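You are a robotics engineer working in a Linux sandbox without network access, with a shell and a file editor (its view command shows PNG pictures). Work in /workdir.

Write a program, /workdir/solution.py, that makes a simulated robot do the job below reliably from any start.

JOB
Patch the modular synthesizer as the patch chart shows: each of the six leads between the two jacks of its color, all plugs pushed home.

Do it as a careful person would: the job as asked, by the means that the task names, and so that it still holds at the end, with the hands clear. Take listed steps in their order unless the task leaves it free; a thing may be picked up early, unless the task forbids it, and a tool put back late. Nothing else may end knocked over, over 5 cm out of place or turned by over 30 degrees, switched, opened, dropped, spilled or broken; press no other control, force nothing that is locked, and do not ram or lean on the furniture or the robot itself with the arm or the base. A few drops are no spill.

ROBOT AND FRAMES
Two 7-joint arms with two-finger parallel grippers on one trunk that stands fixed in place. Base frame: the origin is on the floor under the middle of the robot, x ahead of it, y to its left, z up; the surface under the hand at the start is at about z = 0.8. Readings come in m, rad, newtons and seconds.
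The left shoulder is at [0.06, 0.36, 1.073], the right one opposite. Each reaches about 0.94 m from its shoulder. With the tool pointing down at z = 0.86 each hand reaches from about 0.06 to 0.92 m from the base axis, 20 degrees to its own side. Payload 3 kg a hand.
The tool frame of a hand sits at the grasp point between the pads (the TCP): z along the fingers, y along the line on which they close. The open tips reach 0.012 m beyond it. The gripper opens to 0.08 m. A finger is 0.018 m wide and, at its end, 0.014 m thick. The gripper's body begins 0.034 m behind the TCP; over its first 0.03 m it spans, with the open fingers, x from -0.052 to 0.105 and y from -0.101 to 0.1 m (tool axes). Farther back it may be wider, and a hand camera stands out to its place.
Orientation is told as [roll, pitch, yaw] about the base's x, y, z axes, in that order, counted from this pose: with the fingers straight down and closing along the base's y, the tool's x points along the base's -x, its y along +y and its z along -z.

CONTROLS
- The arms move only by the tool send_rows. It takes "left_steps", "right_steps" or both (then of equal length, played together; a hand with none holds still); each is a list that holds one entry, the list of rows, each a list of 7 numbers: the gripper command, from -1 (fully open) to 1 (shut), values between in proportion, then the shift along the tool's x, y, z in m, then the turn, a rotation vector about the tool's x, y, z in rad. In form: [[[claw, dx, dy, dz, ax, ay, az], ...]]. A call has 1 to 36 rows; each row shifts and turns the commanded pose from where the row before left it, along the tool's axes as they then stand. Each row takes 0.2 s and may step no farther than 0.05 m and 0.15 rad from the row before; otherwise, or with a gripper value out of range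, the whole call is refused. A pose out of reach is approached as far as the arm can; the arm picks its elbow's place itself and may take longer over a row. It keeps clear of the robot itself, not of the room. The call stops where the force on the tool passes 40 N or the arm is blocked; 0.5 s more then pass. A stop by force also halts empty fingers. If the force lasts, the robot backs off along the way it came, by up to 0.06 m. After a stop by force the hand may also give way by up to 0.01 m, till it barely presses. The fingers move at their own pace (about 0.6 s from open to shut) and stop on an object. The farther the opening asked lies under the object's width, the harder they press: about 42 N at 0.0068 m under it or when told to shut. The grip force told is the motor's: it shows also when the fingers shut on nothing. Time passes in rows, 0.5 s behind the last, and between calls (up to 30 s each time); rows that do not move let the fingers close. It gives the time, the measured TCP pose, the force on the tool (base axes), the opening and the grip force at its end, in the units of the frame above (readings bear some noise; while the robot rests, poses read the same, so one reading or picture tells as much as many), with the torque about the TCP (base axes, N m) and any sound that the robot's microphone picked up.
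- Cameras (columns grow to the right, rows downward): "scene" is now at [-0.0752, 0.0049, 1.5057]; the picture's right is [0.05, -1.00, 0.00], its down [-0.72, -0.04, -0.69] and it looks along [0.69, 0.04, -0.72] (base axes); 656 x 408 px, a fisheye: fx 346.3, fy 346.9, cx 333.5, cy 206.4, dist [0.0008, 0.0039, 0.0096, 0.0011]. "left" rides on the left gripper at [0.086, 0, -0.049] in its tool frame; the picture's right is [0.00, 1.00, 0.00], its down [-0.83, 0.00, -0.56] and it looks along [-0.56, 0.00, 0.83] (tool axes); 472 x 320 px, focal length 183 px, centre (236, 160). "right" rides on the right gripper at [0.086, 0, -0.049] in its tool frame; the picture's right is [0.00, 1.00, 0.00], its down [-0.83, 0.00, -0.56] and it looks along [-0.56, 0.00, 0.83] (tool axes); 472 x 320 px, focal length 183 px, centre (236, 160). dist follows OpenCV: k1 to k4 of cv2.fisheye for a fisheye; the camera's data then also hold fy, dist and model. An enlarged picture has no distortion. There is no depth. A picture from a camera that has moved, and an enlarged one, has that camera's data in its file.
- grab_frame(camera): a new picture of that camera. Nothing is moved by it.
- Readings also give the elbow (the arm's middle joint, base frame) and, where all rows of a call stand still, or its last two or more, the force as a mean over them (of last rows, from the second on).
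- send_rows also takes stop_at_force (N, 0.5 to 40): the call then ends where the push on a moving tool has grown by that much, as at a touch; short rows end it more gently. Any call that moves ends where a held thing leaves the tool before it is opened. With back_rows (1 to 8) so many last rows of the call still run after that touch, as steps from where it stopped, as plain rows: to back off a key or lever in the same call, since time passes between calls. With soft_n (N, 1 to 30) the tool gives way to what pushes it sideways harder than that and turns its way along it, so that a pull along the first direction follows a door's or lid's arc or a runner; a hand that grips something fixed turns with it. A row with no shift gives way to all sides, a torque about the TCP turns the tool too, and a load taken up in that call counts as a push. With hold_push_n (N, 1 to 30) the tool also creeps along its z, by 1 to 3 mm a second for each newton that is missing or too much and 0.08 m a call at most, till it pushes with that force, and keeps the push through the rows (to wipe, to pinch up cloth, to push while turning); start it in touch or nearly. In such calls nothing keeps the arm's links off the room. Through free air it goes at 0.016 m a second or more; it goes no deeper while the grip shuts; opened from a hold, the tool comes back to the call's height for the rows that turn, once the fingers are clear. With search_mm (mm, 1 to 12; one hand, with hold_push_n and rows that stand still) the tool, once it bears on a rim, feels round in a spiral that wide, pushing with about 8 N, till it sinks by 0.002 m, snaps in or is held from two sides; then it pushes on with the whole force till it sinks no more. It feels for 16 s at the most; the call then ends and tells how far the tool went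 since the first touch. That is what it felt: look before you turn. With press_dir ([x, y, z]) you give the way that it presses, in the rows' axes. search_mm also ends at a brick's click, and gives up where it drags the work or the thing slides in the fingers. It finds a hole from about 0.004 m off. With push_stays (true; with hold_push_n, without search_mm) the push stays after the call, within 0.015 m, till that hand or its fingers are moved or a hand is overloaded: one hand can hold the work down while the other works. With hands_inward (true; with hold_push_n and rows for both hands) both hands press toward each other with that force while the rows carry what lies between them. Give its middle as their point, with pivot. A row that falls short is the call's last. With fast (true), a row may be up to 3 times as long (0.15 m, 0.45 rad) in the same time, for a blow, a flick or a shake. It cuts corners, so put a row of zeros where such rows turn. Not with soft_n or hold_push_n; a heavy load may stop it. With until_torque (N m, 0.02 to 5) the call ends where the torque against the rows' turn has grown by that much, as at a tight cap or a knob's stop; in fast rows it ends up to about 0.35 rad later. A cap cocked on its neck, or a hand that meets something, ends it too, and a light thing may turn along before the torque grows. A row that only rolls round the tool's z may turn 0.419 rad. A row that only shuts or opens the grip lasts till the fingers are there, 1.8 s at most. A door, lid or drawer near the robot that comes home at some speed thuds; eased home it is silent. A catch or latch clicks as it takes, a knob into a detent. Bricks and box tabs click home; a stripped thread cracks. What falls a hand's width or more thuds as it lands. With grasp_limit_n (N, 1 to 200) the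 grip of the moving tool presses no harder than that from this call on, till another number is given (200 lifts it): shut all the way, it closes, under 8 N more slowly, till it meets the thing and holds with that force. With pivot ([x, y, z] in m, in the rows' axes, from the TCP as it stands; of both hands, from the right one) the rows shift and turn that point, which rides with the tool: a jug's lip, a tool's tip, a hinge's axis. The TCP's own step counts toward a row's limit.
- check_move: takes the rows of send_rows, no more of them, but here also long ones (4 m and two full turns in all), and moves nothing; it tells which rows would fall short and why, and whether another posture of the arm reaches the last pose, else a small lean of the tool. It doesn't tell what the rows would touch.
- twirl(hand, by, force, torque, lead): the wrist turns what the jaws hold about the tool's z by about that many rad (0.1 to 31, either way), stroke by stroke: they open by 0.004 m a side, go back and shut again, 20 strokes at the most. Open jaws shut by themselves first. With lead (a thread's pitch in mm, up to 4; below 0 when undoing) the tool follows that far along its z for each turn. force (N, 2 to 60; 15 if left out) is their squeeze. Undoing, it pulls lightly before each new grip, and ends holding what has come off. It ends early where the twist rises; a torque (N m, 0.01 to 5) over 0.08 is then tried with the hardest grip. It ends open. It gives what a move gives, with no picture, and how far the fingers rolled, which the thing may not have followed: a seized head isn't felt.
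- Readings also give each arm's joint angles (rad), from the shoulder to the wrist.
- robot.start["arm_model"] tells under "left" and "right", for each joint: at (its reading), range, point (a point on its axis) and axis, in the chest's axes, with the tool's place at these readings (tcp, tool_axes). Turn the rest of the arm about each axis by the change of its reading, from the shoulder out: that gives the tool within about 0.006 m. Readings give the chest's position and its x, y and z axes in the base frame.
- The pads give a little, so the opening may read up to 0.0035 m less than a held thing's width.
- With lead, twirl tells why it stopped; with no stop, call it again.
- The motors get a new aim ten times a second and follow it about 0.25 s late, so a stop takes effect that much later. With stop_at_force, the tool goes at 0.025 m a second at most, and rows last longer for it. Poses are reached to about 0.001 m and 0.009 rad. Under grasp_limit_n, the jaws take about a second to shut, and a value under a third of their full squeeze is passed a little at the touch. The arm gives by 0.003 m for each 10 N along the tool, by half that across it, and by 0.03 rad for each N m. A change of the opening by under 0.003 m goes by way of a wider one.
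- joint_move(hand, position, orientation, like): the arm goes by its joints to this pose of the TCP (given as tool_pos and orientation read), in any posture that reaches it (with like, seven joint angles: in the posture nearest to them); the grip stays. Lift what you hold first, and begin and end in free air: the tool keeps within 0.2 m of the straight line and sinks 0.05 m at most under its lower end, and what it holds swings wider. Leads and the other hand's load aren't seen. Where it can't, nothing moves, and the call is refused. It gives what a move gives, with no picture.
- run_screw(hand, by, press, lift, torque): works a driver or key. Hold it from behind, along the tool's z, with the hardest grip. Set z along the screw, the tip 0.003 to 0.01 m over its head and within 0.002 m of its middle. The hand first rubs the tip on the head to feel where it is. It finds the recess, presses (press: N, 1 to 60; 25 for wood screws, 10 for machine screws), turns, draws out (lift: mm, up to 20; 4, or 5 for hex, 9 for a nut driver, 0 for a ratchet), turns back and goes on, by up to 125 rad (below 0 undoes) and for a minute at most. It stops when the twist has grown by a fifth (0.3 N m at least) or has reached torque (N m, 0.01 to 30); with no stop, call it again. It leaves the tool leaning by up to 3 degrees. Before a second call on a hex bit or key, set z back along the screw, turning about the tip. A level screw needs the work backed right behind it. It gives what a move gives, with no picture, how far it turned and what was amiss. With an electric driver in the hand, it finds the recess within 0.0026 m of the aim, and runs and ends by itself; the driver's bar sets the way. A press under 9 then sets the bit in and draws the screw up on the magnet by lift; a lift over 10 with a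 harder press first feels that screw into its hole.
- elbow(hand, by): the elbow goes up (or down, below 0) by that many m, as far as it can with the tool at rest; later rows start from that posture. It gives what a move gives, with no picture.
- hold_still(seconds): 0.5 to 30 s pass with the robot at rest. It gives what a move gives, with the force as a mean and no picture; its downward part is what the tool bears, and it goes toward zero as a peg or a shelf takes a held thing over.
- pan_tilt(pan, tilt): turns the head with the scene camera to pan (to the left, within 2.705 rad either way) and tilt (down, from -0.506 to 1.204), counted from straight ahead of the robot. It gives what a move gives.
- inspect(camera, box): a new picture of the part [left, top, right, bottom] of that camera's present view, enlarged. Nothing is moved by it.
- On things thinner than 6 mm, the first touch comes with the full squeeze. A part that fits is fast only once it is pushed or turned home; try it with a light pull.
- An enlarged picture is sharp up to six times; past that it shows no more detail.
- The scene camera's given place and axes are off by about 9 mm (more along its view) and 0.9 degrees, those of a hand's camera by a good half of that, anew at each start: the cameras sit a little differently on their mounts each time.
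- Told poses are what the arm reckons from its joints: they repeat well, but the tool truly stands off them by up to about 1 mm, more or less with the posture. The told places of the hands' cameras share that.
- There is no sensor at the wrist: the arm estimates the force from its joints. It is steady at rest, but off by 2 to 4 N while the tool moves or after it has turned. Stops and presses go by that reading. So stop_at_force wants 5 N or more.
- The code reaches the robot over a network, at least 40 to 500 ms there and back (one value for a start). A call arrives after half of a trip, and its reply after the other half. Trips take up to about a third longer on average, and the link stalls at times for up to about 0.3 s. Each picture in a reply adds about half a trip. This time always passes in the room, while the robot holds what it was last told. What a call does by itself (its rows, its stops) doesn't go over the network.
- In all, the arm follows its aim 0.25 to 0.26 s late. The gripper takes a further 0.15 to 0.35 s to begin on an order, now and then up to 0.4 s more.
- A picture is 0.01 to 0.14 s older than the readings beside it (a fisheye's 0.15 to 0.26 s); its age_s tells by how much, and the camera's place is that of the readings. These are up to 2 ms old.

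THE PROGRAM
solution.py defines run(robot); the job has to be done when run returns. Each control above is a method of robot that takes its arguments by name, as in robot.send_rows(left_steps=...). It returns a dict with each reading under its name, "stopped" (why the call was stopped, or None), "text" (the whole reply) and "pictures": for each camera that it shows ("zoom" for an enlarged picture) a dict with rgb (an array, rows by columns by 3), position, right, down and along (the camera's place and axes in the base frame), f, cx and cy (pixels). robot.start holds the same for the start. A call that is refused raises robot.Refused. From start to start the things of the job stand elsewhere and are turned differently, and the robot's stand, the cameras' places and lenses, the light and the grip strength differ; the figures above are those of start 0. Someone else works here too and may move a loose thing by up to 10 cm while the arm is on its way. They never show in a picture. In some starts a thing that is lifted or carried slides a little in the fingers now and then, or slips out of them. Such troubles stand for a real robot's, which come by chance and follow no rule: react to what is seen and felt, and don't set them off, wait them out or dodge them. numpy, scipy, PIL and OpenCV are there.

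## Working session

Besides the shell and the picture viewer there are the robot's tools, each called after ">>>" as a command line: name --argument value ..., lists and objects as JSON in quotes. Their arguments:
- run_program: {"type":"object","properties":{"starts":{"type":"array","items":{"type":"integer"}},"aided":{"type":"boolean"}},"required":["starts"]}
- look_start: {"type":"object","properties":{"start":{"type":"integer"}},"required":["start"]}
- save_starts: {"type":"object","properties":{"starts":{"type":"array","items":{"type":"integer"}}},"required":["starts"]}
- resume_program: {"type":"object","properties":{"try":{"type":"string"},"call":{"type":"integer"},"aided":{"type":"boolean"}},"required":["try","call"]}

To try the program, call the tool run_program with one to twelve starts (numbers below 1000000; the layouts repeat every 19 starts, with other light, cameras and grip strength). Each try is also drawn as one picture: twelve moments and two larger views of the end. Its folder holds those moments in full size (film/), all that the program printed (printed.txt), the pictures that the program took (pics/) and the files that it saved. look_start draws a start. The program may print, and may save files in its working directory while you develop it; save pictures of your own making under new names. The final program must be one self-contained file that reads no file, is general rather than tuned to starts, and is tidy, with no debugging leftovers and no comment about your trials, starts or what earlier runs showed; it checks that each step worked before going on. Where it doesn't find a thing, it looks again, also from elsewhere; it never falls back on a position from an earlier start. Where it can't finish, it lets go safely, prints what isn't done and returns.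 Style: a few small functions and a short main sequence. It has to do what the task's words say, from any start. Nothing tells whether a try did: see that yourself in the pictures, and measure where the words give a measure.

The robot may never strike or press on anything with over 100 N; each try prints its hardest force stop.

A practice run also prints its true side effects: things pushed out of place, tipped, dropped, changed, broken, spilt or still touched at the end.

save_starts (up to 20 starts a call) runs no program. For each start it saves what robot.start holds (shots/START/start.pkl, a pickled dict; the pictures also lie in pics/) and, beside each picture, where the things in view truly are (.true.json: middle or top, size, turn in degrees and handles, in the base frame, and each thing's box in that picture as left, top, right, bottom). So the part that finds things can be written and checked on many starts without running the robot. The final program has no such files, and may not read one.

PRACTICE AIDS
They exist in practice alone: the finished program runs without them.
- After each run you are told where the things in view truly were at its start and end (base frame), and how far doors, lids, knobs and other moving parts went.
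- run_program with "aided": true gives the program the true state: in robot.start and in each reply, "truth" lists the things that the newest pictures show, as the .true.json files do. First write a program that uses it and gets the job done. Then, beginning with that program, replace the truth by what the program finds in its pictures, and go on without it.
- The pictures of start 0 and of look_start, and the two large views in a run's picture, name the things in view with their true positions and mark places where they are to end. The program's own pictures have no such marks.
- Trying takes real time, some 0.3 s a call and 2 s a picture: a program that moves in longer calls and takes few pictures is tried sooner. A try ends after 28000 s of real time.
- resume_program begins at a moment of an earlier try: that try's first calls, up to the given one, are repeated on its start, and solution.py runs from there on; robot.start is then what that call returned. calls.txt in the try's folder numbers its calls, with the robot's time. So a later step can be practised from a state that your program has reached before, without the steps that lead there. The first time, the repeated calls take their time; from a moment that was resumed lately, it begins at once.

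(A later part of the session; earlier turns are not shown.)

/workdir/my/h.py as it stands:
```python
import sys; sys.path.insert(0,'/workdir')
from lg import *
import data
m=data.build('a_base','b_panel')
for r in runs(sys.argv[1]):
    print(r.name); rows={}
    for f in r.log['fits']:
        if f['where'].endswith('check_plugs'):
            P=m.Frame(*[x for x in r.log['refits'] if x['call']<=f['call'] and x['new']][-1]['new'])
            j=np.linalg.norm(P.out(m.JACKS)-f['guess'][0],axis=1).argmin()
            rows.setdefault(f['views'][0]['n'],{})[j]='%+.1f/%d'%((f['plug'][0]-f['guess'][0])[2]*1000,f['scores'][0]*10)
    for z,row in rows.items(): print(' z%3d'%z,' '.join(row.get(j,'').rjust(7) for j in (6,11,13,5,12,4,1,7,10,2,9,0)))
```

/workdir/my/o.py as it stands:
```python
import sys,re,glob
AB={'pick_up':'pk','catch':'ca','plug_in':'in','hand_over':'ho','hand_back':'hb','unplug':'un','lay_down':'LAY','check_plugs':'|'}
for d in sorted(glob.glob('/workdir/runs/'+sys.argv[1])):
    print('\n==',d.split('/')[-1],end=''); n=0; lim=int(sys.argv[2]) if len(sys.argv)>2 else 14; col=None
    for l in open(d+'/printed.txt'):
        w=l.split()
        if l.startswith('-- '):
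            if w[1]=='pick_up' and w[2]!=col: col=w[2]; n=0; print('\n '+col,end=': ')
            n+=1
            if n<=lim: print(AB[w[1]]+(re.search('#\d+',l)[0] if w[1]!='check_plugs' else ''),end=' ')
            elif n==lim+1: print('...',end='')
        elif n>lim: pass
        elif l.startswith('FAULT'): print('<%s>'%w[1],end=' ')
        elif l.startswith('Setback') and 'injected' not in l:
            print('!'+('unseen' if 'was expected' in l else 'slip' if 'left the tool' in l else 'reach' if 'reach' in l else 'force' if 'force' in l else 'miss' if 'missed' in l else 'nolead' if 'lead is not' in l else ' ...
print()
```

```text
======================================================================================================================================================================================================================================================================================================================================================================================================================================================================================================================================================================================================================================================================================================================================================================================================================================================================================================================================================================================================================================================================================================================================================================================================================================================================================================================================================================================================================================================================================================================================================================================================================================================================================================================================================================================================================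=========================================================================================================================================================================================================================================================================================================================================================================================================================================================================================================================================================================================================================================================================================================================================================
END t 795.5 home 12

start 154: the program ran to its end; ended at 1167 s after 661 calls; force stops 0; side effects: none; picture: runs/023_start154/film.png
truly, at the start (base frame, m): green patch lead middle [0.555, 0.186, 0.803]; green plug middle [0.547, 0.325, 0.806], turned -179.0 degrees; green plug middle [0.553, 0.046, 0.806], turned -179.0 degrees; orange patch lead middle [0.593, 0.179, 0.803]; orange plug middle [0.588, 0.318, 0.806], turned -180.0 degrees; orange plug middle [0.588, 0.04, 0.806], turned 180.0 degrees; red patch lead middle [0.629, 0.185, 0.803]; red plug middle [0.624, 0.324, 0.806], turned -180.0 degrees; red plug middle [0.624, 0.046, 0.806], turned 180.0 degrees; purple patch lead middle [0.665, 0.179, 0.803]; purple plug middle [0.66, 0.318, 0.806], turned -180.0 degrees; purple plug middle [0.66, 0.04, 0.806], turned 180.0 degrees; yellow patch lead middle [0.696, 0.16, 0.803]; yellow plug middle [0.694, 0.299, 0.806], turned 179.0 degrees; yellow plug middle [0.688, 0.021, 0.806], turned 179.0 degrees; blue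 patch lead middle [0.752, 0.22, 0.803]
truly, at the end (base frame, m): green patch lead middle [0.602, -0.175, 0.914]; green plug middle [0.605, -0.133, 0.851], turned 174.0 degrees; green plug middle [0.561, -0.166, 0.851], turned -179.0 degrees; orange patch lead middle [0.592, -0.286, 0.912]; orange plug middle [0.594, -0.244, 0.851], turned 176.0 degrees; orange plug middle [0.551, -0.277, 0.851], turned 174.0 degrees; red patch lead middle [0.586, -0.103, 0.927]; red plug middle [0.612, -0.06, 0.851], turned 135.0 degrees; red plug middle [0.565, -0.13, 0.851], turned -179.0 degrees; purple patch lead middle [0.6, -0.247, 0.914]; purple plug middle [0.558, -0.203, 0.851], turned 174.0 degrees; purple plug middle [0.591, -0.281, 0.851], turned 179.0 degrees; yellow patch lead middle [0.614, -0.086, 0.918]; yellow plug middle [0.571, -0.056, 0.851], turned 177.0 degrees; yellow plug middle [0.608, -0.096, 0.851], turned 178.0 degrees; blue patch lead middle [0.584, -0.246, 0.916]
======================================================================================================================================================================================================================================================================================================================================================================================================================================================================================================================================================================================================================================================================================================================================================================================================================================================================================================================================================================================================================================================================================================================================================================================================================================================================================================================================================================================================================================================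========================================================================================================================================================================================================================================================================================================================================================================================================================================================================================================================================================================================================================================================================================================================================================================================================================================================================================================================================================================================================================================================================================================================
END t 1166.6 home 12

start 158: the program ran to its end; ended at 879 s after 523 calls; force stops 0; side effects: none; picture: runs/023_start158/film.png
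truly, at the start (base frame, m): green patch lead middle [0.635, -0.05, 0.803]; green plug middle [0.634, 0.09, 0.806], turned 178.0 degrees; green plug middle [0.625, -0.189, 0.806], turned 178.0 degrees; orange patch lead middle [0.691, -0.043, 0.803]; orange plug middle [0.691, 0.096, 0.806], turned 178.0 degrees; orange plug middle [0.68, -0.183, 0.806], turned 178.0 degrees; red patch lead middle [0.731, -0.037, 0.803]; red plug middle [0.721, 0.102, 0.806], turned -178.0 degrees; red plug middle [0.73, -0.177, 0.806], turned -178.0 degrees; purple patch lead middle [0.765, 0.005, 0.803]; purple plug middle [0.762, 0.144, 0.806], turned 179.0 degrees; purple plug middle [0.759, -0.135, 0.806], turned 179.0 degrees; yellow patch lead middle [0.8, -0.027, 0.803]; yellow plug middle [0.798, 0.112, 0.806], turned 179.0 degrees; yellow plug middle [0.792, -0.167, 0.806], turned 179.0 degrees; blue patch lead middle [0.86, 0.003, 0.803]
truly, at the end (base frame, m): green patch lead middle [0.713, -0.396, 0.912]; green plug middle [0.71, -0.353, 0.851], turned -178.0 degrees; green plug middle [0.672, -0.392, 0.851], turned -172.0 degrees; orange patch lead middle [0.719, -0.507, 0.909]; orange plug middle [0.715, -0.464, 0.851], turned -176.0 degrees; orange plug middle [0.676, -0.503, 0.851], turned -171.0 degrees; red patch lead middle [0.688, -0.328, 0.926]; red plug middle [0.707, -0.28, 0.851], turned 143.0 degrees; red plug middle [0.67, -0.355, 0.851], turned -172.0 degrees; purple patch lead middle [0.724, -0.462, 0.91]; purple plug middle [0.673, -0.429, 0.851], turned -175.0 degrees; purple plug middle [0.716, -0.501, 0.851], turned -173.0 degrees; yellow patch lead middle [0.715, -0.299, 0.914]; yellow plug middle [0.667, -0.281, 0.851], turned -176.0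 degrees; yellow plug middle [0.709, -0.317, 0.851], turned -176.0 degrees; blue patch lead middle [0.702, -0.474, 0.917]
======================================================================================================================================================================================================================================================================================================================================================================================================================================================================================================================================================================================================================================================================================================================================================================================================================================================================================================================================================================================================================================================================================================================================================================================================================================================================================================================================================================================================================================================================================================================================================================================================================================================================================================================================================================================================================================================================================================================================================================================================================================================================================================================================================================================================================================================================================================================================================================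=========================================================================================================================================================================================================
END t 879.1 home 12

start 171: the program ran to its end; ended at 876 s after 517 calls; force stops 0; side effects: none; picture: runs/023_start171/film.png
truly, at the start (base frame, m): green patch lead middle [0.599, 0.134, 0.803]; green plug middle [0.587, 0.273, 0.806], turned -177.0 degrees; green plug middle [0.6, -0.006, 0.806], turned -177.0 degrees; orange patch lead middle [0.628, 0.136, 0.803]; orange plug middle [0.617, 0.275, 0.806], turned -177.0 degrees; orange plug middle [0.63, -0.003, 0.806], turned -177.0 degrees; red patch lead middle [0.664, 0.124, 0.803]; red plug middle [0.65, 0.263, 0.806], turned -176.0 degrees; red plug middle [0.667, -0.016, 0.806], turned -176.0 degrees; purple patch lead middle [0.712, 0.122, 0.803]; purple plug middle [0.705, 0.261, 0.806], turned -179.0 degrees; purple plug middle [0.709, -0.018, 0.806], turned -179.0 degrees; yellow patch lead middle [0.752, 0.129, 0.803]; yellow plug middle [0.754, 0.268, 0.806], turned 177.0 degrees; yellow plug middle [0.74, -0.01, 0.806], turned 177.0 degrees; blue patch lead middle [0.817, 0.161, 0.803]
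truly, at the end (base frame, m): green patch lead middle [0.669, -0.211, 0.913]; green plug middle [0.666, -0.17, 0.851], turned -175.0 degrees; green plug middle [0.627, -0.208, 0.851], turned -176.0 degrees; orange patch lead middle [0.671, -0.323, 0.913]; orange plug middle [0.669, -0.281, 0.851], turned -175.0 degrees; orange plug middle [0.63, -0.319, 0.851], turned -177.0 degrees; red patch lead middle [0.644, -0.142, 0.927]; red plug middle [0.665, -0.096, 0.851], turned 141.0 degrees; red plug middle [0.626, -0.171, 0.851], turned -174.0 degrees; purple patch lead middle [0.676, -0.281, 0.913]; purple plug middle [0.628, -0.245, 0.851], turned -174.0 degrees; purple plug middle [0.67, -0.318, 0.851], turned -178.0 degrees; yellow patch lead middle [0.671, -0.121, 0.917]; yellow plug middle [0.624, -0.097, 0.851], turned -171.0 degrees; yellow plug middle [0.665, -0.133, 0.851], turned 176.0 degrees; blue patch lead middle [0.65, -0.28, 0.925]
=========================================================================================================================================================================================================================================================================================================================================================================================================================================================================================================================================================================================================================================================================================================================================================================================================================================================================================================================================================================================================================================================================================================================================================================================================================================================================================================================================================================================================================================================================================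======================================================================================================================================================================================================================================================================================================================================================================================================================================================================================================================================================================================================================================================================================================================================================================================================================================================================================================================================================================================================================================================================================
END t 876.0 home 12

start 184: the program ran to its end; ended at 750 s after 524 calls; force stops 0; side effects: none; picture: runs/023_start184/film.png
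truly, at the start (base frame, m): green patch lead middle [0.537, 0.001, 0.803]; green plug middle [0.535, 0.14, 0.806], turned 179.0 degrees; green plug middle [0.529, -0.139, 0.806], turned 179.0 degrees; orange patch lead middle [0.575, 0.02, 0.803]; orange plug middle [0.575, 0.16, 0.806], turned 178.0 degrees; orange plug middle [0.565, -0.119, 0.806], turned 178.0 degrees; red patch lead middle [0.62, 0.05, 0.803]; red plug middle [0.622, 0.189, 0.806], turned 177.0 degrees; red plug middle [0.608, -0.089, 0.806], turned 177.0 degrees; purple patch lead middle [0.665, 0.044, 0.803]; purple plug middle [0.658, 0.184, 0.806], turned -180.0 degrees; purple plug middle [0.661, -0.095, 0.806], turned -180.0 degrees; yellow patch lead middle [0.698, 0.036, 0.803]; yellow plug middle [0.696, 0.175, 0.806], turned 179.0 degrees; yellow plug middle [0.69, -0.103, 0.806], turned 179.0 degrees; blue patch lead middle [0.739, 0.047, 0.803]
truly, at the end (base frame, m): green patch lead middle [0.601, -0.338, 0.913]; green plug middle [0.594, -0.297, 0.851], turned -176.0 degrees; green plug middle [0.559, -0.339, 0.851], turned -165.0 degrees; orange patch lead middle [0.614, -0.449, 0.912]; orange plug middle [0.607, -0.407, 0.851], turned -174.0 degrees; orange plug middle [0.572, -0.449, 0.851], turned -175.0 degrees; red patch lead middle [0.569, -0.273, 0.926]; red plug middle [0.586, -0.224, 0.851], turned 148.0 degrees; red plug middle [0.554, -0.302, 0.851], turned -171.0 degrees; purple patch lead middle [0.613, -0.407, 0.913]; purple plug middle [0.563, -0.375, 0.851], turned -170.0 degrees; purple plug middle [0.612, -0.444, 0.851], turned -168.0 degrees; yellow patch lead middle [0.594, -0.244, 0.914]; yellow plug middle [0.545, -0.229, 0.851], turned -173.0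 degrees; yellow plug middle [0.59, -0.26, 0.851], turned -173.0 degrees; blue patch lead middle [0.593, -0.413, 0.922]
========================================================================================================================================================================================================================================================================================================================================================================================================================================================================================================================================================================================================================================================================================================================================================================================================================================================================================================================================================================================================================================================================================================================================================================================================================================================================================================================================================================================================================================================================================================================================================================================================================================================================================================================================================================================================================================================================================================================================================================================================================================================================================================================================================================================================================================================================================================================================================================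=======================================================================================================================================================================================================
END t 749.8 home 12
```

```bash
cd /workdir; grep -c Setback runs/023*/printed.txt
```

```text
runs/023_start106/printed.txt:0
runs/023_start109/printed.txt:0
runs/023_start110/printed.txt:0
runs/023_start112/printed.txt:0
runs/023_start115/printed.txt:0
runs/023_start124/printed.txt:0
runs/023_start130/printed.txt:0
runs/023_start145/printed.txt:0
runs/023_start154/printed.txt:4
runs/023_start158/printed.txt:0
runs/023_start171/printed.txt:0
runs/023_start184/printed.txt:0
```

```bash
cd /workdir && ls && python my/o.py 023_start154 30 2>/dev/null | head -120
```

```text
ba.py
data.py
ed.py
geo.py
kin.py
lg.py
lib0.py
mk.py
mont.py
my
pics
pl.sh
pv.py
runs
shots
solution.py
src
src_017
src_018
start0
syn.py
v.py
vis.py

== 023_start154
 purple: pk#54 ca#68 in#81 ho#97 in#105 | 
 orange: pk#129 ca#145 in#158 ho#174 in#182 | 
 blue: pk#206 ca#222 in#235 ho#251 in#259 un#277 !miss un#288 !miss un#299 !miss un#310 !miss | un#329 hb#338 ca#346 in#376 ho#392 in#400 | 
 yellow: pk#424 ca#440 in#453 ho#469 in#477 | 
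 green: pk#501 ca#517 in#530 ho#546 in#554 | 
 red: pk#578 ca#592 in#605 ho#622 in#630 | 
```

```bash
cd /workdir && wc -l src/*.py solution.py && cat mk.py && python my/h.py '023*' | tail -30
```

```text
   225 src/a_base.py
   119 src/b_panel.py
   135 src/b_plug.py
   145 src/c_survey.py
   259 src/d_steps.py
    74 src/dbg.py
    83 src/e_main.py
    77 src/t1.py
    82 src/t2.py
    45 src/t3.py
    13 src/t4.py
  1046 solution.py
  2303 total
import sys
# usage: mk.py final | dbg [extra parts]
parts = ['a_base', 'b_panel', 'b_plug', 'c_survey', 'd_steps', 'e_main']
if sys.argv[1] == 'final':
    text = ''.join(l for p in parts for l in open(f'/workdir/src/{p}.py') if not l.rstrip().endswith('#DBG')).rstrip() + '\n'
else:
    text = '\n'.join(open(f'/workdir/src/{p}.py').read() for p in parts + ['dbg'] + sys.argv[2:])
open('/workdir/solution.py', 'w').write(text)
exec(compile(text, 'solution.py', 'exec'), {}); print(len(text.splitlines()), 'lines')
 z 57  -0.1/7  +0.9/6  +1.5/7  +0.9/6                                                                
 z 83  -0.1/7  +1.6/6  +1.4/7  +0.4/6  +2.2/7  -3.8/0                                                
 z108  -0.3/7  +1.4/6  +1.3/7  +1.1/6  +1.5/7  -1.5/6                                                
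 z130  -0.1/7  +1.1/6  +1.4/7  +0.8/6  +1.4/7  -1.7/6  -0.6/6  +1.3/7                                
 z152  -0.3/7  +1.5/6  +1.3/7  +1.7/5  +1.2/7  -0.8/6  +0.1/7  +1.6/7  +1.3/6  +2.4/5                
 z172  -0.4/7  +0.7/6  +1.4/6  +1.7/5  +1.3/7  -1.9/6  +0.7/7  +1.3/7  +1.2/6  +2.9/2  +1.0/5  +0.6/6
 z173                                                                          +0.3/7                
023_start158
 z 36  -0.9/7  +1.0/6                                                                                
 z 58  -0.4/7  +0.6/6  +1.0/7  +1.0/6                                                                
 z 80  -1.2/6  +1.3/7  +1.1/6  -1.1/3  +1.2/8  -0.8/6                                                
 z102  -1.4/5  +1.5/7  +1.0/7  -1.4/3  +1.1/8  -0.6/7  +0.4/7  +0.9/8                                
 z124  -1.8/5  +1.4/6  +1.0/7  -1.2/4  +1.3/8  -1.4/6  +0.8/7  +0.5/8  +1.7/6  +1.4/5                
 z146  -1.5/5  +1.7/6  +1.0/7  +1.1/5  +1.4/8  -0.5/7  +0.4/7  +0.9/8  +0.9/6  +1.5/3  +1.6/5  +0.2/6
 z147                                                                          +0.3/6                
023_start171
 z 36  -1.2/8  +0.4/7                                                                                
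 z 58  -0.4/7  +0.2/7  -0.3/8  -0.1/7                                                                
 z 80  -1.0/6  +0.4/7  -0.1/8  -1.7/5  +0.3/8  -1.9/6                                                
 z102  -0.6/6  +0.6/7  +0.0/8  +0.7/6  +0.2/8  -1.1/7  -0.6/7  -0.1/8                                
 z124  -0.7/6  +0.5/7  +0.2/8  +1.5/5  +0.3/8  -1.3/7  +0.1/7  +0.3/8  -0.5/7  +0.9/6                
 z144  -0.3/6  +0.8/7  +0.0/8  -1.9/5  +0.6/8  -1.0/7  +0.3/7  -0.4/8  -0.8/7  +0.9/4  -1.2/6  -0.1/7
023_start184
 z 35  -1.0/7  +1.2/6                                                                                
 z 57  -1.1/6  +1.6/6  +1.4/7  +0.2/7                                                                
 z 79  -0.9/5  +1.0/6  +0.6/7  -0.9/7  +1.3/8  -0.6/7                                                
 z101  -1.2/5  +1.0/7  +0.9/7  -0.0/7  +1.4/8  -1.0/7  -0.6/7  +1.2/8                                
 z123  -0.8/5  +1.9/6  +0.7/7  -0.1/7  +1.1/8  -0.8/7  -0.5/7  +0.7/8  +0.9/6  -0.2/6                
 z146  -1.4/5  +1.3/6  +0.8/7  +0.0/7  +1.3/8  -1.2/7  -0.6/7  +0.7/8  +1.0/6  -0.2/2  +1.7/5  -7.9/5
 z147                                                                          +1.2/7                
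```

```bash
cd /workdir && cat src/a_base.py src/b_panel.py
```

```text
"""Patches the modular synthesizer as its patch chart shows.

The left hand lifts a lead by one plug. The right hand takes the hanging plug and pushes it home,
then takes the other plug from the left hand and pushes that home too.
"""
import contextlib
import functools
import itertools

import cv2
import numpy as np
from scipy.optimize import least_squares
from scipy.spatial.transform import Rotation

X, Y, Z = np.eye(3)


class Setback(Exception):
    """A step did not work out."""


# ---------------------------------------------------------------- geometry

def unit(v):
    v = np.asarray(v, float)
    return v / np.linalg.norm(v, axis=-1, keepdims=True)


def turn(rotvec):
    return Rotation.from_rotvec(rotvec).as_matrix()


def turn_between(a, b):
    return Rotation.from_matrix(a.T @ b).as_rotvec()


def axes(z, x):
    """Right-handed axes with the given z and an x as near to the given one as can be."""
    z = unit(z)
    y = unit(np.cross(z, x))
    return np.stack([np.cross(y, z), y, z], 1)


class Frame:
    """A place p with axes R."""

    def __init__(self, p, R=np.eye(3)):
        self.p, self.R = np.array(p, float), np.array(R, float)
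        self.x, self.y, self.z = self.R.T

    def out(self, local):
        return np.asarray(local) @ self.R.T + self.p

    def into(self, points):
        return (np.asarray(points) - self.p) @ self.R

    def shifted(self, by):
        return Frame(self.p + by, self.R)

    def inverse(self):
        return Frame(-self.p @ self.R, self.R.T)

    def apart(self, other):
        """The distance and the angle to another frame."""
        return np.linalg.norm([other.p - self.p, turn_between(self.R, other.R)], axis=1)

    def __matmul__(self, inner):
        return Frame(self.out(inner.p), self.R @ inner.R)


# ---------------------------------------------------------------- the robot

DOWN = axes(-Z, -X)
CAMERA = Frame([0.086, 0.0, -0.0486], axes([-0.562, 0.0, 0.827], Y))
SHOULDERS = {"left": np.array([0.06, 0.36, 1.073]), "right": np.array([0.06, -0.36, 1.073])}
PARKED = {"left": Frame([0.45, 0.3, 1.1], DOWN), "right": Frame([0.45, -0.6, 1.1], DOWN)}
# The right elbow has to stand outward, or the wrist can't bend far enough to come at a plug from the front.
POSTURES = {"left": [0.1, -0.5, 0.0, 2.5, 0.0, 1.2, 0.1], "right": [-2.1, 1.15, 1.8, 2.3, -1.1, 1.4, 0.1]}
BLACK_LEVEL = np.array([6, 8, 23], np.float32)


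class View:
    """A hand camera's picture; mount corrects the camera's told place and axes, gains its color cast."""

    def __init__(self, picture, mount, gains=1.0):
        self.picture, self.gains = picture, np.float32(gains)
        self.focal, self.centre = picture["f"], np.array([picture["cx"], picture["cy"]]) - 0.5
        told = Frame(picture["position"], axes(picture["along"], picture["right"]))
        self.eye = told @ Frame(mount[:3], turn(mount[3:]))

    def rgb(self):
        return np.maximum(self.picture["rgb"] - BLACK_LEVEL, 0) / (255 - BLACK_LEVEL) * self.gains

    def gray(self):
        return self.rgb.mean(2)

    def project(self, points):
        seen = self.eye.into(points)
        return self.centre + self.focal * seen[..., :2] / np.maximum(seen[..., 2:], 1e-3)

    def sample(self, image, points):
        pixels = self.project(points).astype(np.float32)
        return cv2.remap(image, pixels[..., 0], pixels[..., 1], cv2.INTER_LINEAR)


class Arm:
    """One arm: aim is its commanded pose, gap its commanded opening, grasp the held plug in the tool's frame."""

    def __init__(self, rig, name):
        self.rig, self.name = rig, name
        self.bias, self.mount, self.gains = np.zeros(3), np.zeros(6), np.ones(3)
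        self.bias = rig.state["pictures"][name]["position"] - (self.pose @ CAMERA).p
        self.aim, self.gap, self.grasp = self.pose, 0.08, None

    def read(self, what):
        return np.array(self.rig.state[f"{self.name}_{what}"])

    @property
    def pose(self):
        R = Rotation.from_euler("xyz", self.read("orientation")).as_matrix() @ DOWN
        return Frame(self.read("tool_pos") + self.bias, R)

    @property
    def holding(self):
        return self.gap == 0 and self.read("finger_gap") > 0.001

    def within_reach(self, goal):
        """The goal, drawn toward the shoulder if the wrist would have to be too far from it."""
        way = goal.out(-Z * 0.207) - SHOULDERS[self.name]
        way -= 0.088 * unit(way - goal.z * (way @ goal.z))
        return goal.shifted(-unit(way) * max(0.0, np.linalg.norm(way) - 0.71))

    def rows_to(self, goal, count):
        shift, spin = self.aim.into(goal.p) / count, turn_between(self.aim.R, goal.R) / count
        self.aim = goal
        return [np.r_[1 - self.gap / 0.04, shift @ turn(spin * i), spin].tolist() for i in range(count)]

    def move(self, *path, **options):
        self.rig.move({self: path}, **options)

    def raised(self, height):
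        return self.within_reach(self.aim.shifted(Z * max(0.0, height - self.aim.p[2])))

    def park(self):
        """Goes up and out of the way, and takes up its usual posture again, since the elbow wanders."""
        goal = PARKED[self.name]
        self.move(self.raised(1.03), goal, step=0.045, touching=True)
        with contextlib.suppress(Setback):
            self.rig.call("joint_move", hand=self.name, position=goal.p.tolist(), orientation=[0, 0, 0],
                          like=POSTURES[self.name])
        self.aim = self.pose

    def set_elbow(self, height):
        with contextlib.suppress(Setback):
            self.rig.call("elbow", hand=self.name, by=float(height - self.read("elbow")[2]))

    def grip(self, gap):
        self.gap = gap
        self.rig.call("send_rows", **{f"{self.name}_steps": [self.rows_to(self.aim, 1)]})

    def look(self, point, size):
        """An enlarged picture that spans at least size (m) around the point."""
        seen, middle = (self.pose @ CAMERA).into(point), np.array([236.0, 160.0])
        half = middle * np.clip(183 * size / 320 / seen[2], 0.17, 1.0)
        centre = np.clip(middle + 183 * seen[:2] / seen[2], half, 2 * middle - half)
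        box = np.r_[centre - half, centre + half].round().astype(int).tolist()
        if not self.rig.resting:
            self.rig.call("hold_still", seconds=0.5)
        return View(self.rig.call("inspect", camera=self.name, box=box)["pictures"]["zoom"], self.mount, self.gains)


class Rig:
    """The robot with its latest readings, and what it knows of the job."""

    def __init__(self, robot):
        self.robot, self.state, self.resting = robot, dict(robot.start), True
        self.left, self.right = Arm(self, "left"), Arm(self, "right")
        self.panel, self.labels = None, []
        self.chart = {}  # the two jacks of each color
        self.plugged = {}  # for each jack with a plug in it, whether that is home
        self.snaps = 0  # how often a plug was heard to snap in
        self.spot = None  # the left hand's pose where it took the first lead from the table

    def call(self, control, **arguments):
        try:
            reply = getattr(self.robot, control)(**arguments)
        except self.robot.Refused as refusal:
            raise Setback(str(refusal)) from refusal
        self.state.update(reply)
        self.resting = control in ("hold_still", "inspect")
        self.snaps += any(line.startswith("heard") and "snap" in line for line in reply["text"].splitlines())
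        return reply

    def move(self, paths, step=0.03, touching=False, **options):
        """Takes the arms through their poses together. Unless they are to be touching something, they have to arrive."""
        rows = {arm: [] for arm in paths}
        for goals in zip(*paths.values()):
            count = max(max(arm.aim.apart(goal) / [step, 0.12]) for arm, goal in zip(paths, goals))
            for arm, goal in zip(paths, goals):
                rows[arm] += arm.rows_to(goal, int(count) + 1)
        stopped = None
        for first in range(0, max(map(len, rows.values())), 36):
            steps = {f"{arm.name}_steps": [rows[arm][first:first + 36]] for arm in paths}
            stopped = stopped or self.call("send_rows", **steps, **options)["stopped"]
        short = stopped or any(max(arm.aim.apart(arm.pose) / [0.015, 0.08]) > 1 for arm in paths)
        for arm in paths:
            if short:
                arm.aim = arm.pose
            elif not touching:  # rows are relative, so their small errors would add up
                arm.aim = Frame(arm.pose.p, arm.aim.R)
        if short and not touching:
            raise Setback(f"a move was cut short ({stopped or 'out of reach'})")

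    def park(self):
        self.left.park()
        self.right.park()


def viewpoint(eye, target, side):
    """The tool's pose that has its camera at the eye, facing the target, and on that side of the hand."""
    return Frame(eye, axes(target - eye, np.cross(target - eye, side))) @ CAMERA.inverse()


# ---------------------------------------------------------------- seeing the panel

# The panel's frame lies between the two rows of jacks: x to the back, y to the left.
JACKS = np.array([[x, 0.037 * (3 - k), 0.0] for x in (0.02, -0.02) for k in range(7)])
KNOBS = np.array([[0.069, 0.042 * (2.5 - k), 0.0] for k in range(6)])
LABELS = np.r_[JACKS - X * 0.0135, KNOBS - X * 0.021]
FINE = 0.00025  # a mark is a place on the panel and its picture, in pixels of this size


def grid(half_x, half_y, step):
    """Points of a plane laid out as a picture: x up, y to the left."""
    x, y = (np.arange(round(half / step), -round(half / step) - 1, -1) * step for half in (half_x, half_y))
    return np.stack(np.broadcast_arrays(x[:, None], y, 0.0), -1)


def blur(image, sigma):
    return cv2.GaussianBlur(image, (0, 0), sigma)


def panel_print(points):
    """How bright the panel is at these points of its own frame."""
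    jack, knob = (np.linalg.norm(points[..., None, :] - spots, axis=-1).min(-1) for spots in (JACKS, KNOBS))
    image = np.where((abs(points[..., 0] - 0.0155) < 0.0165) & (abs(points[..., 1]) < 0.128), 0.2, 0.8)
    image[jack < 0.006] = 0.9
    image[(jack < 0.0021) | (knob < 0.009)] = 0.15
    return image.astype(np.float32)


JACK_MARKS = [(jack, blur(panel_print(jack + grid(0.0075, 0.0075, FINE)), 2.2)) for jack in JACKS]


def label_marks(views, panel):
    """The labels as these views of the empty panel show them; unlike the jacks, plugs don't hide them."""
    patches = [[view.sample(view.gray, panel.out(label + grid(0.005, 0.015, FINE))) for label in LABELS]
               for view in views]
    return list(zip(LABELS, np.median(patches, axis=0)))


def best_match(image, pattern, step):
    """How well the pattern fits at best, and how far from the image's middle."""
    grain = np.random.default_rng(0).random(image.shape, np.float32) * 0.02  # so that blank parts match nothing
    fits = cv2.matchTemplate(image + grain, pattern, cv2.TM_CCOEFF_NORMED)
    place = np.unravel_index(fits.argmax(), fits.shape)
    return fits.max(), np.r_[((np.array(fits.shape) - 1) / 2 - place) * step, 0.0]


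def find_panel(view, guess, reach):
    """The likeliest frame of the panel within reach of the guess, and its score."""
    def detail(image):
        return blur(np.log(image + 0.05), 0.7) - blur(np.log(image + 0.05), 6)

    pattern, found = detail(blur(panel_print(grid(0.09, 0.13, 0.0005)), 2)[::4, ::4])[:67], []
    for yaw in np.radians(np.arange(-24, 25, 2)):
        frame = Frame(guess.p, guess.R @ turn(Z * yaw))
        image = view.sample(view.gray, frame.out(X * 0.024 + grid(0.066 + reach, 0.13 + reach, 0.002)))
        score, shift = best_match(detail(image), pattern, 0.002)
        found.append((frame @ Frame(shift), score))
    return max(found, key=lambda match: match[1])


def find_marks(view, panel, marks, reach):
    """The places and the pixels of those marks that are seen within reach of where they should be."""
    matches = []
    for place, pattern in marks:
        points = panel.out(place + grid(*np.array(pattern.shape) // 2 * FINE + reach, FINE))
        matches.append((place, *best_match(blur(view.sample(view.gray, points), 1.5), pattern, FINE)))
    places, scores, shifts = map(np.array, zip(*matches))
    agree = (np.linalg.norm(shifts[:, None] - shifts, axis=-1) < 0.005) & (scores > 0.72)
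    kept = agree[agree.sum(1).argmax()]
    return places[kept], view.project(panel.out(places + shifts))[kept]


def mark_errors(view, panel, places, pixels):
    """By how many mm the marks are seen beside their places."""
    points = panel.out(places)
    return ((view.project(points) - pixels) * view.eye.into(points)[:, 2:] / view.focal * 1000).ravel()


def nudged(panel, by):
    return panel @ Frame(by[:3], turn(Z * by[3]))


def robust_fit(errors, stiffness):
    """The values that make the errors least, each drawn toward zero with its stiffness."""
    return least_squares(lambda values: np.concatenate(errors(values) + [values * stiffness]),
                         np.zeros(len(stiffness)), loss="soft_l1", x_scale=0.001).x


def refit_panel(views, panel, labels):
    """The panel's frame as the labels in these views give it, or None if too few are near their places."""
    sightings = [(view, find_marks(view, panel, labels, 0.01)) for view in views]
    print('   marks', [len(j[0]) for _, j in sightings], end=' ')#DBG
    if sum(len(places) for _, (places, _) in sightings) < 4:
        return None
    by = robust_fit(lambda by: [mark_errors(view, nudged(panel, by), *seen) for view, seen in sightings],
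                    [500, 1500, 200, 100])
    print((by * 1000).round(1))#DBG
    return nudged(panel, by * [1, 1, 0, 1])


def calibrate(rig, sightings):
    """Fits the panel's place and both cameras' mounts to the sightings of the jacks; gives the worst misfit in mm."""
    def errors(by):
        panel, mounts = nudged(rig.panel, by), {rig.left: by[4:10], rig.right: by[10:]}
        return [mark_errors(View(picture, mounts[arm]), panel, *seen) for arm, picture, seen in sightings]

    by = robust_fit(errors, 4 * [20] + 12 * [200])
    worst = max(np.median(abs(misfit)) for misfit in errors(by))
    rig.panel, rig.left.mount, rig.right.mount = nudged(rig.panel, by), by[4:10], by[10:]
    print('(%d %.1f)' % (len(sightings[-1][2][0]), worst), end=' ')#DBG
    return worst


def color_gains(view, panel):
    """The gains that give the bare panel its usual, slightly warm gray."""
    gray = np.median(view.sample(view.rgb, panel.out(grid(0.01, 0.1, 0.002) - X * 0.015)), axis=(0, 1)) + 0.001
    return np.array([1.05, 1.01, 0.94]) * gray.mean() / gray
```

```bash
cd /workdir && cat src/b_plug.py src/c_survey.py
```

```text
# ---------------------------------------------------------------- seeing plugs and the chart

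# Hue, its tolerance (both in degrees) and the saturation that a lead has at least.
COLORS = {"red": (3, 6, 0.72), "orange": (18, 5, 0.8), "yellow": (49, 7, 0.66),
          "green": (122, 22, 0.48), "blue": (215, 16, 0.5), "purple": (283, 20, 0.48)}
# A plug's frame lies on its axis with z toward the pin; these are places along that axis.
PIN_TIP, BODY_FRONT, BODY_REAR, SLEEVE_END = 0.0245, 0.0105, -0.0155, -0.0245
BODY_RADIUS, PIN_RADIUS = 0.006, 0.00175
LYING = [0.0003, 0.005, 0.005, 0.003, 0.1]  # the spread of a plug on the table, whose x is up


def tint(rgb, color):
    """How much each pixel is of this color, from 0 to 1."""
    middle, tolerance, least = COLORS[color]
    hue, saturation, value = cv2.split(cv2.cvtColor(blur(rgb, 0.7), cv2.COLOR_RGB2HSV))
    off = abs((hue + 14 * (0.5 - value) - middle + 180) % 360 - 180)  # shadows look redder
    return np.clip(2 - off / tolerance, 0, 1) * np.clip(1 + (saturation - least) / 0.25, 0, 1) * np.clip(value / 0.03 - 1, 0, 1)


def outline(sides, rims, margins):
    """Pairs of points just inside and just outside a round thing's outline, as weights of outline_axes."""
    edge = [([along, sign * radius, 0, 0], [0, sign, 0, 0]) for along, radius in sides for sign in (-1, 1)]
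    for along, radius, angles in rims:
        edge += [([along, radius * np.cos(a), radius * np.sin(a), 0], [0, np.cos(a), 0, np.sin(a)]) for a in np.radians(angles)]
    points, normals = np.array(edge).transpose(1, 0, 2)
    return np.array([np.concatenate([points + sign * margin * normals for margin in margins]) for sign in (-1, 1)])


SIDES = [(along, BODY_RADIUS) for along in np.linspace(-0.0145, 0.0095, 9)] + [(-0.0175, 0.0038), (-0.02, 0.0034), (-0.023, 0.0029)]
FRONT_RIM, REAR_RIM = (BODY_FRONT, BODY_RADIUS, (30, 40, 50, 60, 120, 130, 140, 150)), (BODY_REAR, BODY_RADIUS, (-25, -40, -140, -155))
WHOLE_OUTLINE = outline(SIDES, [FRONT_RIM, REAR_RIM], (0.0004, 0.001, 0.003))
REAR_OUTLINE = outline([side for side in SIDES if side[0] < -0.003], [REAR_RIM], (0.0004, 0.001, 0.002))
PIN_OUTLINE = outline([(along, PIN_RADIUS) for along in np.linspace(0.014, 0.022, 5)], [], (0.0004,))


def outline_axes(eye, centres, pins):
    """For each plug: its axis, the way across it, the way to its front rim's far edge, and its axis as the eye sees it."""
    sight = unit(centres - eye)
    across = unit(np.cross(pins, sight))
    forward = np.cross(sight, across)
    rim = np.cross(across, pins)
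    rim *= np.sign((rim * forward).sum(1, keepdims=True))
    return np.stack([pins, across, rim, forward], 1)


def outline_scores(view, layers, body, centres, pins):
    """How well plugs at these places explain a picture's layers: the tint, then the three channels."""
    basis = outline_axes(view.eye.p, centres, pins)
    inside, outside = (view.sample(layers[0], centres[:, None] + points @ basis) for points in body)
    metal, beside = (view.sample(layers[1], centres[:, None] + points @ basis) for points in PIN_OUTLINE)
    return (inside - outside).mean(1) + 0.15 * np.tanh(np.linalg.norm(metal - beside, axis=2) / 0.15).mean(1)


def fit_plug(views, color, guess, spread, body=WHOLE_OUTLINE):
    """The plug's frame that fits the views best, and its score in each view.

    spread says how far it may be from the guess: along its x, y and z, and leaning toward its x and y."""
    layers = [(tint(view.rgb, color), np.sqrt(blur(view.rgb, 1.0))) for view in views]
    random = np.random.default_rng(0)
    tries = random.normal(size=(3000, 5))
    for _ in range(14):
        offsets = tries * spread
        centres, pins = guess.out(offsets[:, :3]), unit(offsets[:, 3:] @ guess.R.T[:2] + guess.z)
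        scores = np.array([outline_scores(view, layer, body, centres, pins) for view, layer in zip(views, layers)])
        order = np.argsort(0.004 * (tries ** 2).sum(1) - scores.sum(0))
        best = tries[order[:25]]
        tries = np.r_[best, np.repeat(best, 20, 0) + random.normal(size=(500, 5)) * 10 ** random.uniform(-2, 0, (500, 5))]
    return Frame(centres[order[0]], axes(pins[order[0]], guess.x)), scores[:, order[0]]


def plug_pattern(yaw):
    """Weights that respond to a plug seen from above: its body and cable in color, and none around them."""
    along, across, _ = np.moveaxis(grid(0.04, 0.04, 0.001) @ turn(Z * yaw), -1, 0)
    body = (abs(across) < 0.005) & (along > BODY_REAR) & (along < BODY_FRONT)
    cable = (abs(across) < 0.002) & (along > -0.034) & (along < -0.02)
    beside = (abs(abs(across) - 0.011) < 0.004) & (abs(along + 0.005) < 0.02)
    ahead = (abs(across) < 0.004) & (along > 0.014) & (along < 0.028)
    return sum(weight * part / part.sum() for weight, part in ((0.7, body), (0.3, cable), (-1.0, beside), (-1.0, ahead)))


def lying_plugs(view, color, area, reach):
    """The likeliest plugs of this color that lie in the area's plane, within reach of its middle."""
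    points = area.out(grid(reach, reach, 0.001))
    image = view.sample(tint(view.rgb, color), points)
    yaws = np.radians(np.arange(0, 360, 10))
    fits = np.array([cv2.filter2D(image, -1, plug_pattern(yaw)) for yaw in yaws])
    plugs = []
    while len(plugs) < 4 and fits.max() > 0.45:
        k, row, column = np.unravel_index(fits.argmax(), fits.shape)
        plugs.append(Frame(points[row, column], axes(area.R @ turn(Z * yaws[k]) @ X, Z)))
        plugs[-1].score = fits.max()#DBG
        fits[:, np.linalg.norm(points - plugs[-1].p, axis=-1) < 0.035] = 0
    lying_plugs.next = fits.max()#DBG
    return plugs


def fit_lying_plug(view, color, guess):
    """The plug on the table near the guess, whichever way round it lies, and its score."""
    plug, (score,) = fit_plug([view], color, guess, LYING)
    flipped, (rival,) = fit_plug([view], color, plug @ Frame(-Z * 0.005, turn(X * np.pi)), LYING)
    return (plug, score) if score > rival else (flipped, rival)


def dot_pair(image):
    """The upper and the lower of two dots that a line joins, as pixels of an upright tint image of 1 mm each."""
    dots = blur(image, 4) - blur(image, 9)
    peaks = np.argwhere((dots == cv2.dilate(dots, np.ones((21, 21)))) & (dots > 0.15))
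    pairs = [(upper, lower) for upper, lower in itertools.permutations(peaks, 2) if 35 < lower[0] - upper[0] < 100]

    def merit(pair):
        line = image[tuple(np.linspace(*pair, 30).round().astype(int).T)]
        return line.mean() * min(dots[tuple(dot)] for dot in pair)

    return max(pairs, key=merit, default=None)


def read_chart(view, panel):
    """For each color the numbers of its back and its front jack, or None if the dots don't fit the two rows."""
    image = view.sample(view.rgb, (panel @ Frame([0.15, 0, 0.1], axes(-X, Z))).out(grid(0.11, 0.26, 0.001)))
    pairs = [dot_pair(tint(image, color)) for color in COLORS]
    if any(pair is None for pair in pairs):
        return None
    dots = np.array(pairs, np.float32)
    ranks = dots[..., 1].argsort(0).argsort(0)

    def misfit(numbers):
        places = np.float32(JACKS[numbers.ravel(), :2])
        mapping, _ = cv2.findHomography(places, dots.reshape(-1, 2))
        return abs(cv2.perspectiveTransform(places[None], mapping) - dots.reshape(-1, 2)).max()

    numbers = min((ranks + (ranks >= unused) + [0, 7] for unused in itertools.product(range(7), repeat=2)), key=misfit)
    print('chart misfit', misfit(numbers), numbers.tolist())#DBG
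    return dict(zip(COLORS, numbers.tolist())) if misfit(numbers) < 6 else None


# ---------------------------------------------------------------- looking around

TABLE, PANEL_HEIGHT = 0.8, 0.04
# Where each camera is calibrated from: its eye, how far left of the panel's middle it aims, and its side of the hand.
SURVEY = {
    "right": [([-0.06, 0.0, 0.24], 0.0, [-1, 0, 0]), ([-0.07, 0.1, 0.24], 0.0, [-1, 0.7, 0]),
              ([-0.07, 0.05, 0.29], 0.0, [0, 1, 0]), ([-0.07, -0.1, 0.24], 0.0, [-1, -0.7, 0]),
              ([-0.07, -0.05, 0.29], 0.0, [0, -1, 0]), ([-0.17, 0.0, 0.18], 0.0, [-1, 0, 0]),
              ([-0.1, 0.0, 0.14], 0.0, [-1, 0, 0])],
    "left": [([-0.07, 0.27, 0.25], 0.0, [0, 1, 0]), ([-0.15, 0.2, 0.25], 0.0, [-1, 1, 0]),
             ([-0.25, 0.1, 0.25], 0.0, [-1, 0.3, 0]), ([-0.15, 0.22, 0.25], 0.0, [-1, -0.5, 0]),
             ([-0.13, 0.21, 0.13], 0.09, [-1, 1, 0]), ([-0.07, 0.26, 0.13], 0.09, [-0.3, 1, 0])],
}


def search_panel(rig):
    for place in ((0.65, -0.25), (0.58, -0.4), (0.62, -0.05)):
        area = Frame([*place, TABLE + PANEL_HEIGHT])
        rig.move({rig.right: [viewpoint(area.p + [-0.1, 0, 0.31], area.p, -X)], rig.left: [PARKED["left"]]})
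        panel, score = find_panel(rig.right.look(area.p, 1.0), area, 0.25)
        print('panel score', score)#DBG
        if score > 0.45:
            return panel
    raise Setback("the synthesizer is not in sight")


def sight_jacks(rig, arm, sightings):
    """Calibrates the arm's camera on the empty jacks."""
    gains = []
    for eye, aside, side in SURVEY[arm.name]:
        target = rig.panel.p + Y * aside
        arm.move(arm.within_reach(viewpoint(rig.panel.p + eye, target, side)))
        view = arm.look(target, 0.3 - 1.5 * aside)
        places, pixels = find_marks(view, rig.panel, JACK_MARKS, 0.015)
        if len(places) >= 4:
            sightings.append((arm, view.picture, (places, pixels)))
            gains.append(color_gains(view, rig.panel))
            if calibrate(rig, sightings) > 3:
                raise Setback("the jacks are no longer where they were")
    if len(gains) < len(SURVEY[arm.name]) - 1:
        raise Setback("too few jacks are in sight")
    arm.gains = arm.gains * np.median(gains, axis=0)


def look_at_chart(rig):
    target = rig.panel.out([0.15, 0, 0.08])
    for eye in ([-0.17, 0, 0.2], [-0.15, 0.06, 0.16], [-0.2, -0.06, 0.24]):
        rig.right.move(viewpoint(rig.panel.out(eye), target, -X))
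        if chart := read_chart(rig.right.look(target, 0.35), rig.panel):
            return chart
    raise Setback("the chart can't be read")


def survey(rig):
    """Finds the panel, calibrates both hand cameras on it, and reads the chart."""
    rig.panel, sightings = search_panel(rig), []
    sight_jacks(rig, rig.right, sightings)
    rig.labels = label_marks([View(picture, arm.mount) for arm, picture, _ in sightings], rig.panel)
    chart = look_at_chart(rig)
    rig.right.park()
    sight_jacks(rig, rig.left, sightings)
    rig.chart = chart


def upright(rig, place, yaw=0.0):
    """The frame of a plug at this place over the panel, with its pin down and its x to the front."""
    return rig.panel @ Frame(place, turn(Z * yaw) @ DOWN)


def from_left(rig, place, pitch=45):
    """The left hand's pose at this place over the panel, with its fingers pointing to the right and down."""
    fingers = turn(X * np.radians(pitch)) @ -Y
    return rig.left.within_reach(rig.panel @ Frame(place, axes(fingers, Y)))


def watch_panel(rig, aside):
    """Finds the panel anew from the front, for it slides easily, and gives the view of it."""
    right, left = rig.right, rig.left
    for eye, size in (([-0.17, aside, 0.2], 0.24), ([-0.14, aside, 0.23], 0.45)):
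        paths = {right: [viewpoint(rig.panel.out(eye), rig.panel.out(Y * aside / 2), -X)]}
        if left.holding:
            paths[left] = [from_left(rig, [-0.08, aside + 0.2, 0.18])]
        rig.move(paths)
        view = right.look(rig.panel.p, size)
        for guess in (find_panel(view, rig.panel, 0.13)[0], rig.panel):
            if panel := refit_panel([view], guess, rig.labels):
                rig.panel = panel
                return view
    raise Setback("the synthesizer is not in sight")


def track_panel(rig, jack, arms):
    """Makes sure, from where these hands are, that the panel is still in its place around the jack."""
    views = [arm.look(rig.panel.out(Y * (JACKS[jack][1] + 0.05 * (arm is rig.left))), 0.11) for arm in arms]
    if not (panel := refit_panel(views, rig.panel, rig.labels)):
        raise Setback("the synthesizer is no longer where it was")
    rig.panel = panel


def check_plugs(rig):
    """Looks whether the plugs are still home. One that is hidden from every side is taken to be."""
    colors = {jack: color for color, jacks in rig.chart.items() for jack in jacks}
    unsure, high = set(rig.plugged), set()
    rig.park()
    for aside in (0.02, -0.09, 0.1):
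        view = watch_panel(rig, aside)
        for jack in sorted(unsure):
            seat = upright(rig, JACKS[jack] + Z * BODY_FRONT)
            plug, (score,) = fit_plug([view], colors[jack], seat, [0.0003, 0.001, 0.004, 0.01, 0.02])
            if score > 0.35 and plug.p[2] - seat.p[2] < 0.003:
                unsure.remove(jack)
            elif score > 0.5:
                high.add(jack)
            elif find_marks(view, rig.panel, [JACK_MARKS[jack]], 0.001)[0].size:
                unsure.remove(jack)
                del rig.plugged[jack]
        if not unsure:
            break
    rig.plugged.update(dict.fromkeys(unsure & high, False))


def see_plug(arms, color, guess, spread, least, body=WHOLE_OUTLINE):
    """The plug near the guess, as the cameras of these arms see it; least is the score that it must have."""
    views = [arm.look(guess.p, 0.07 + 6 * max(spread[:3])) for arm in arms]
    plug, scores = fit_plug(views, color, guess, spread, body)
    if scores.clip(0).prod() < least ** len(arms):
        raise Setback(f"the {color} plug is not where it was expected")
    return plug


def find_lying_plug(rig, color):
    """A plug of this color on the table with room for the hand's camera, by preference one that points left."""
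    left = rig.left
    left.gap = 0.08
    for offset in ((0.07, 0.36), (0.0, 0.28), (0.15, 0.3), (0.07, 0.5)):
        area = Frame([*rig.panel.p[:2] + offset, TABLE + BODY_RADIUS])
        left.move(left.within_reach(viewpoint(area.p + [-0.15, 0, 0.33], area.p, -X)))
        fits = [fit_lying_plug(left.look(guess.p, 0.1), color, guess)
                for guess in lying_plugs(left.look(area.p, 0.5), color, area, 0.28)]
        least = max([0.62] + [0.8 * score for _, score in fits])
        if plugs := [plug for plug, score in fits if score > least and rig.panel.into(plug.out(Z * 0.13))[1] > 0.22]:
            return max(plugs, key=lambda plug: plug.z @ [-0.3, 1, 0])
    raise Setback(f"the {color} lead is not in sight")
```

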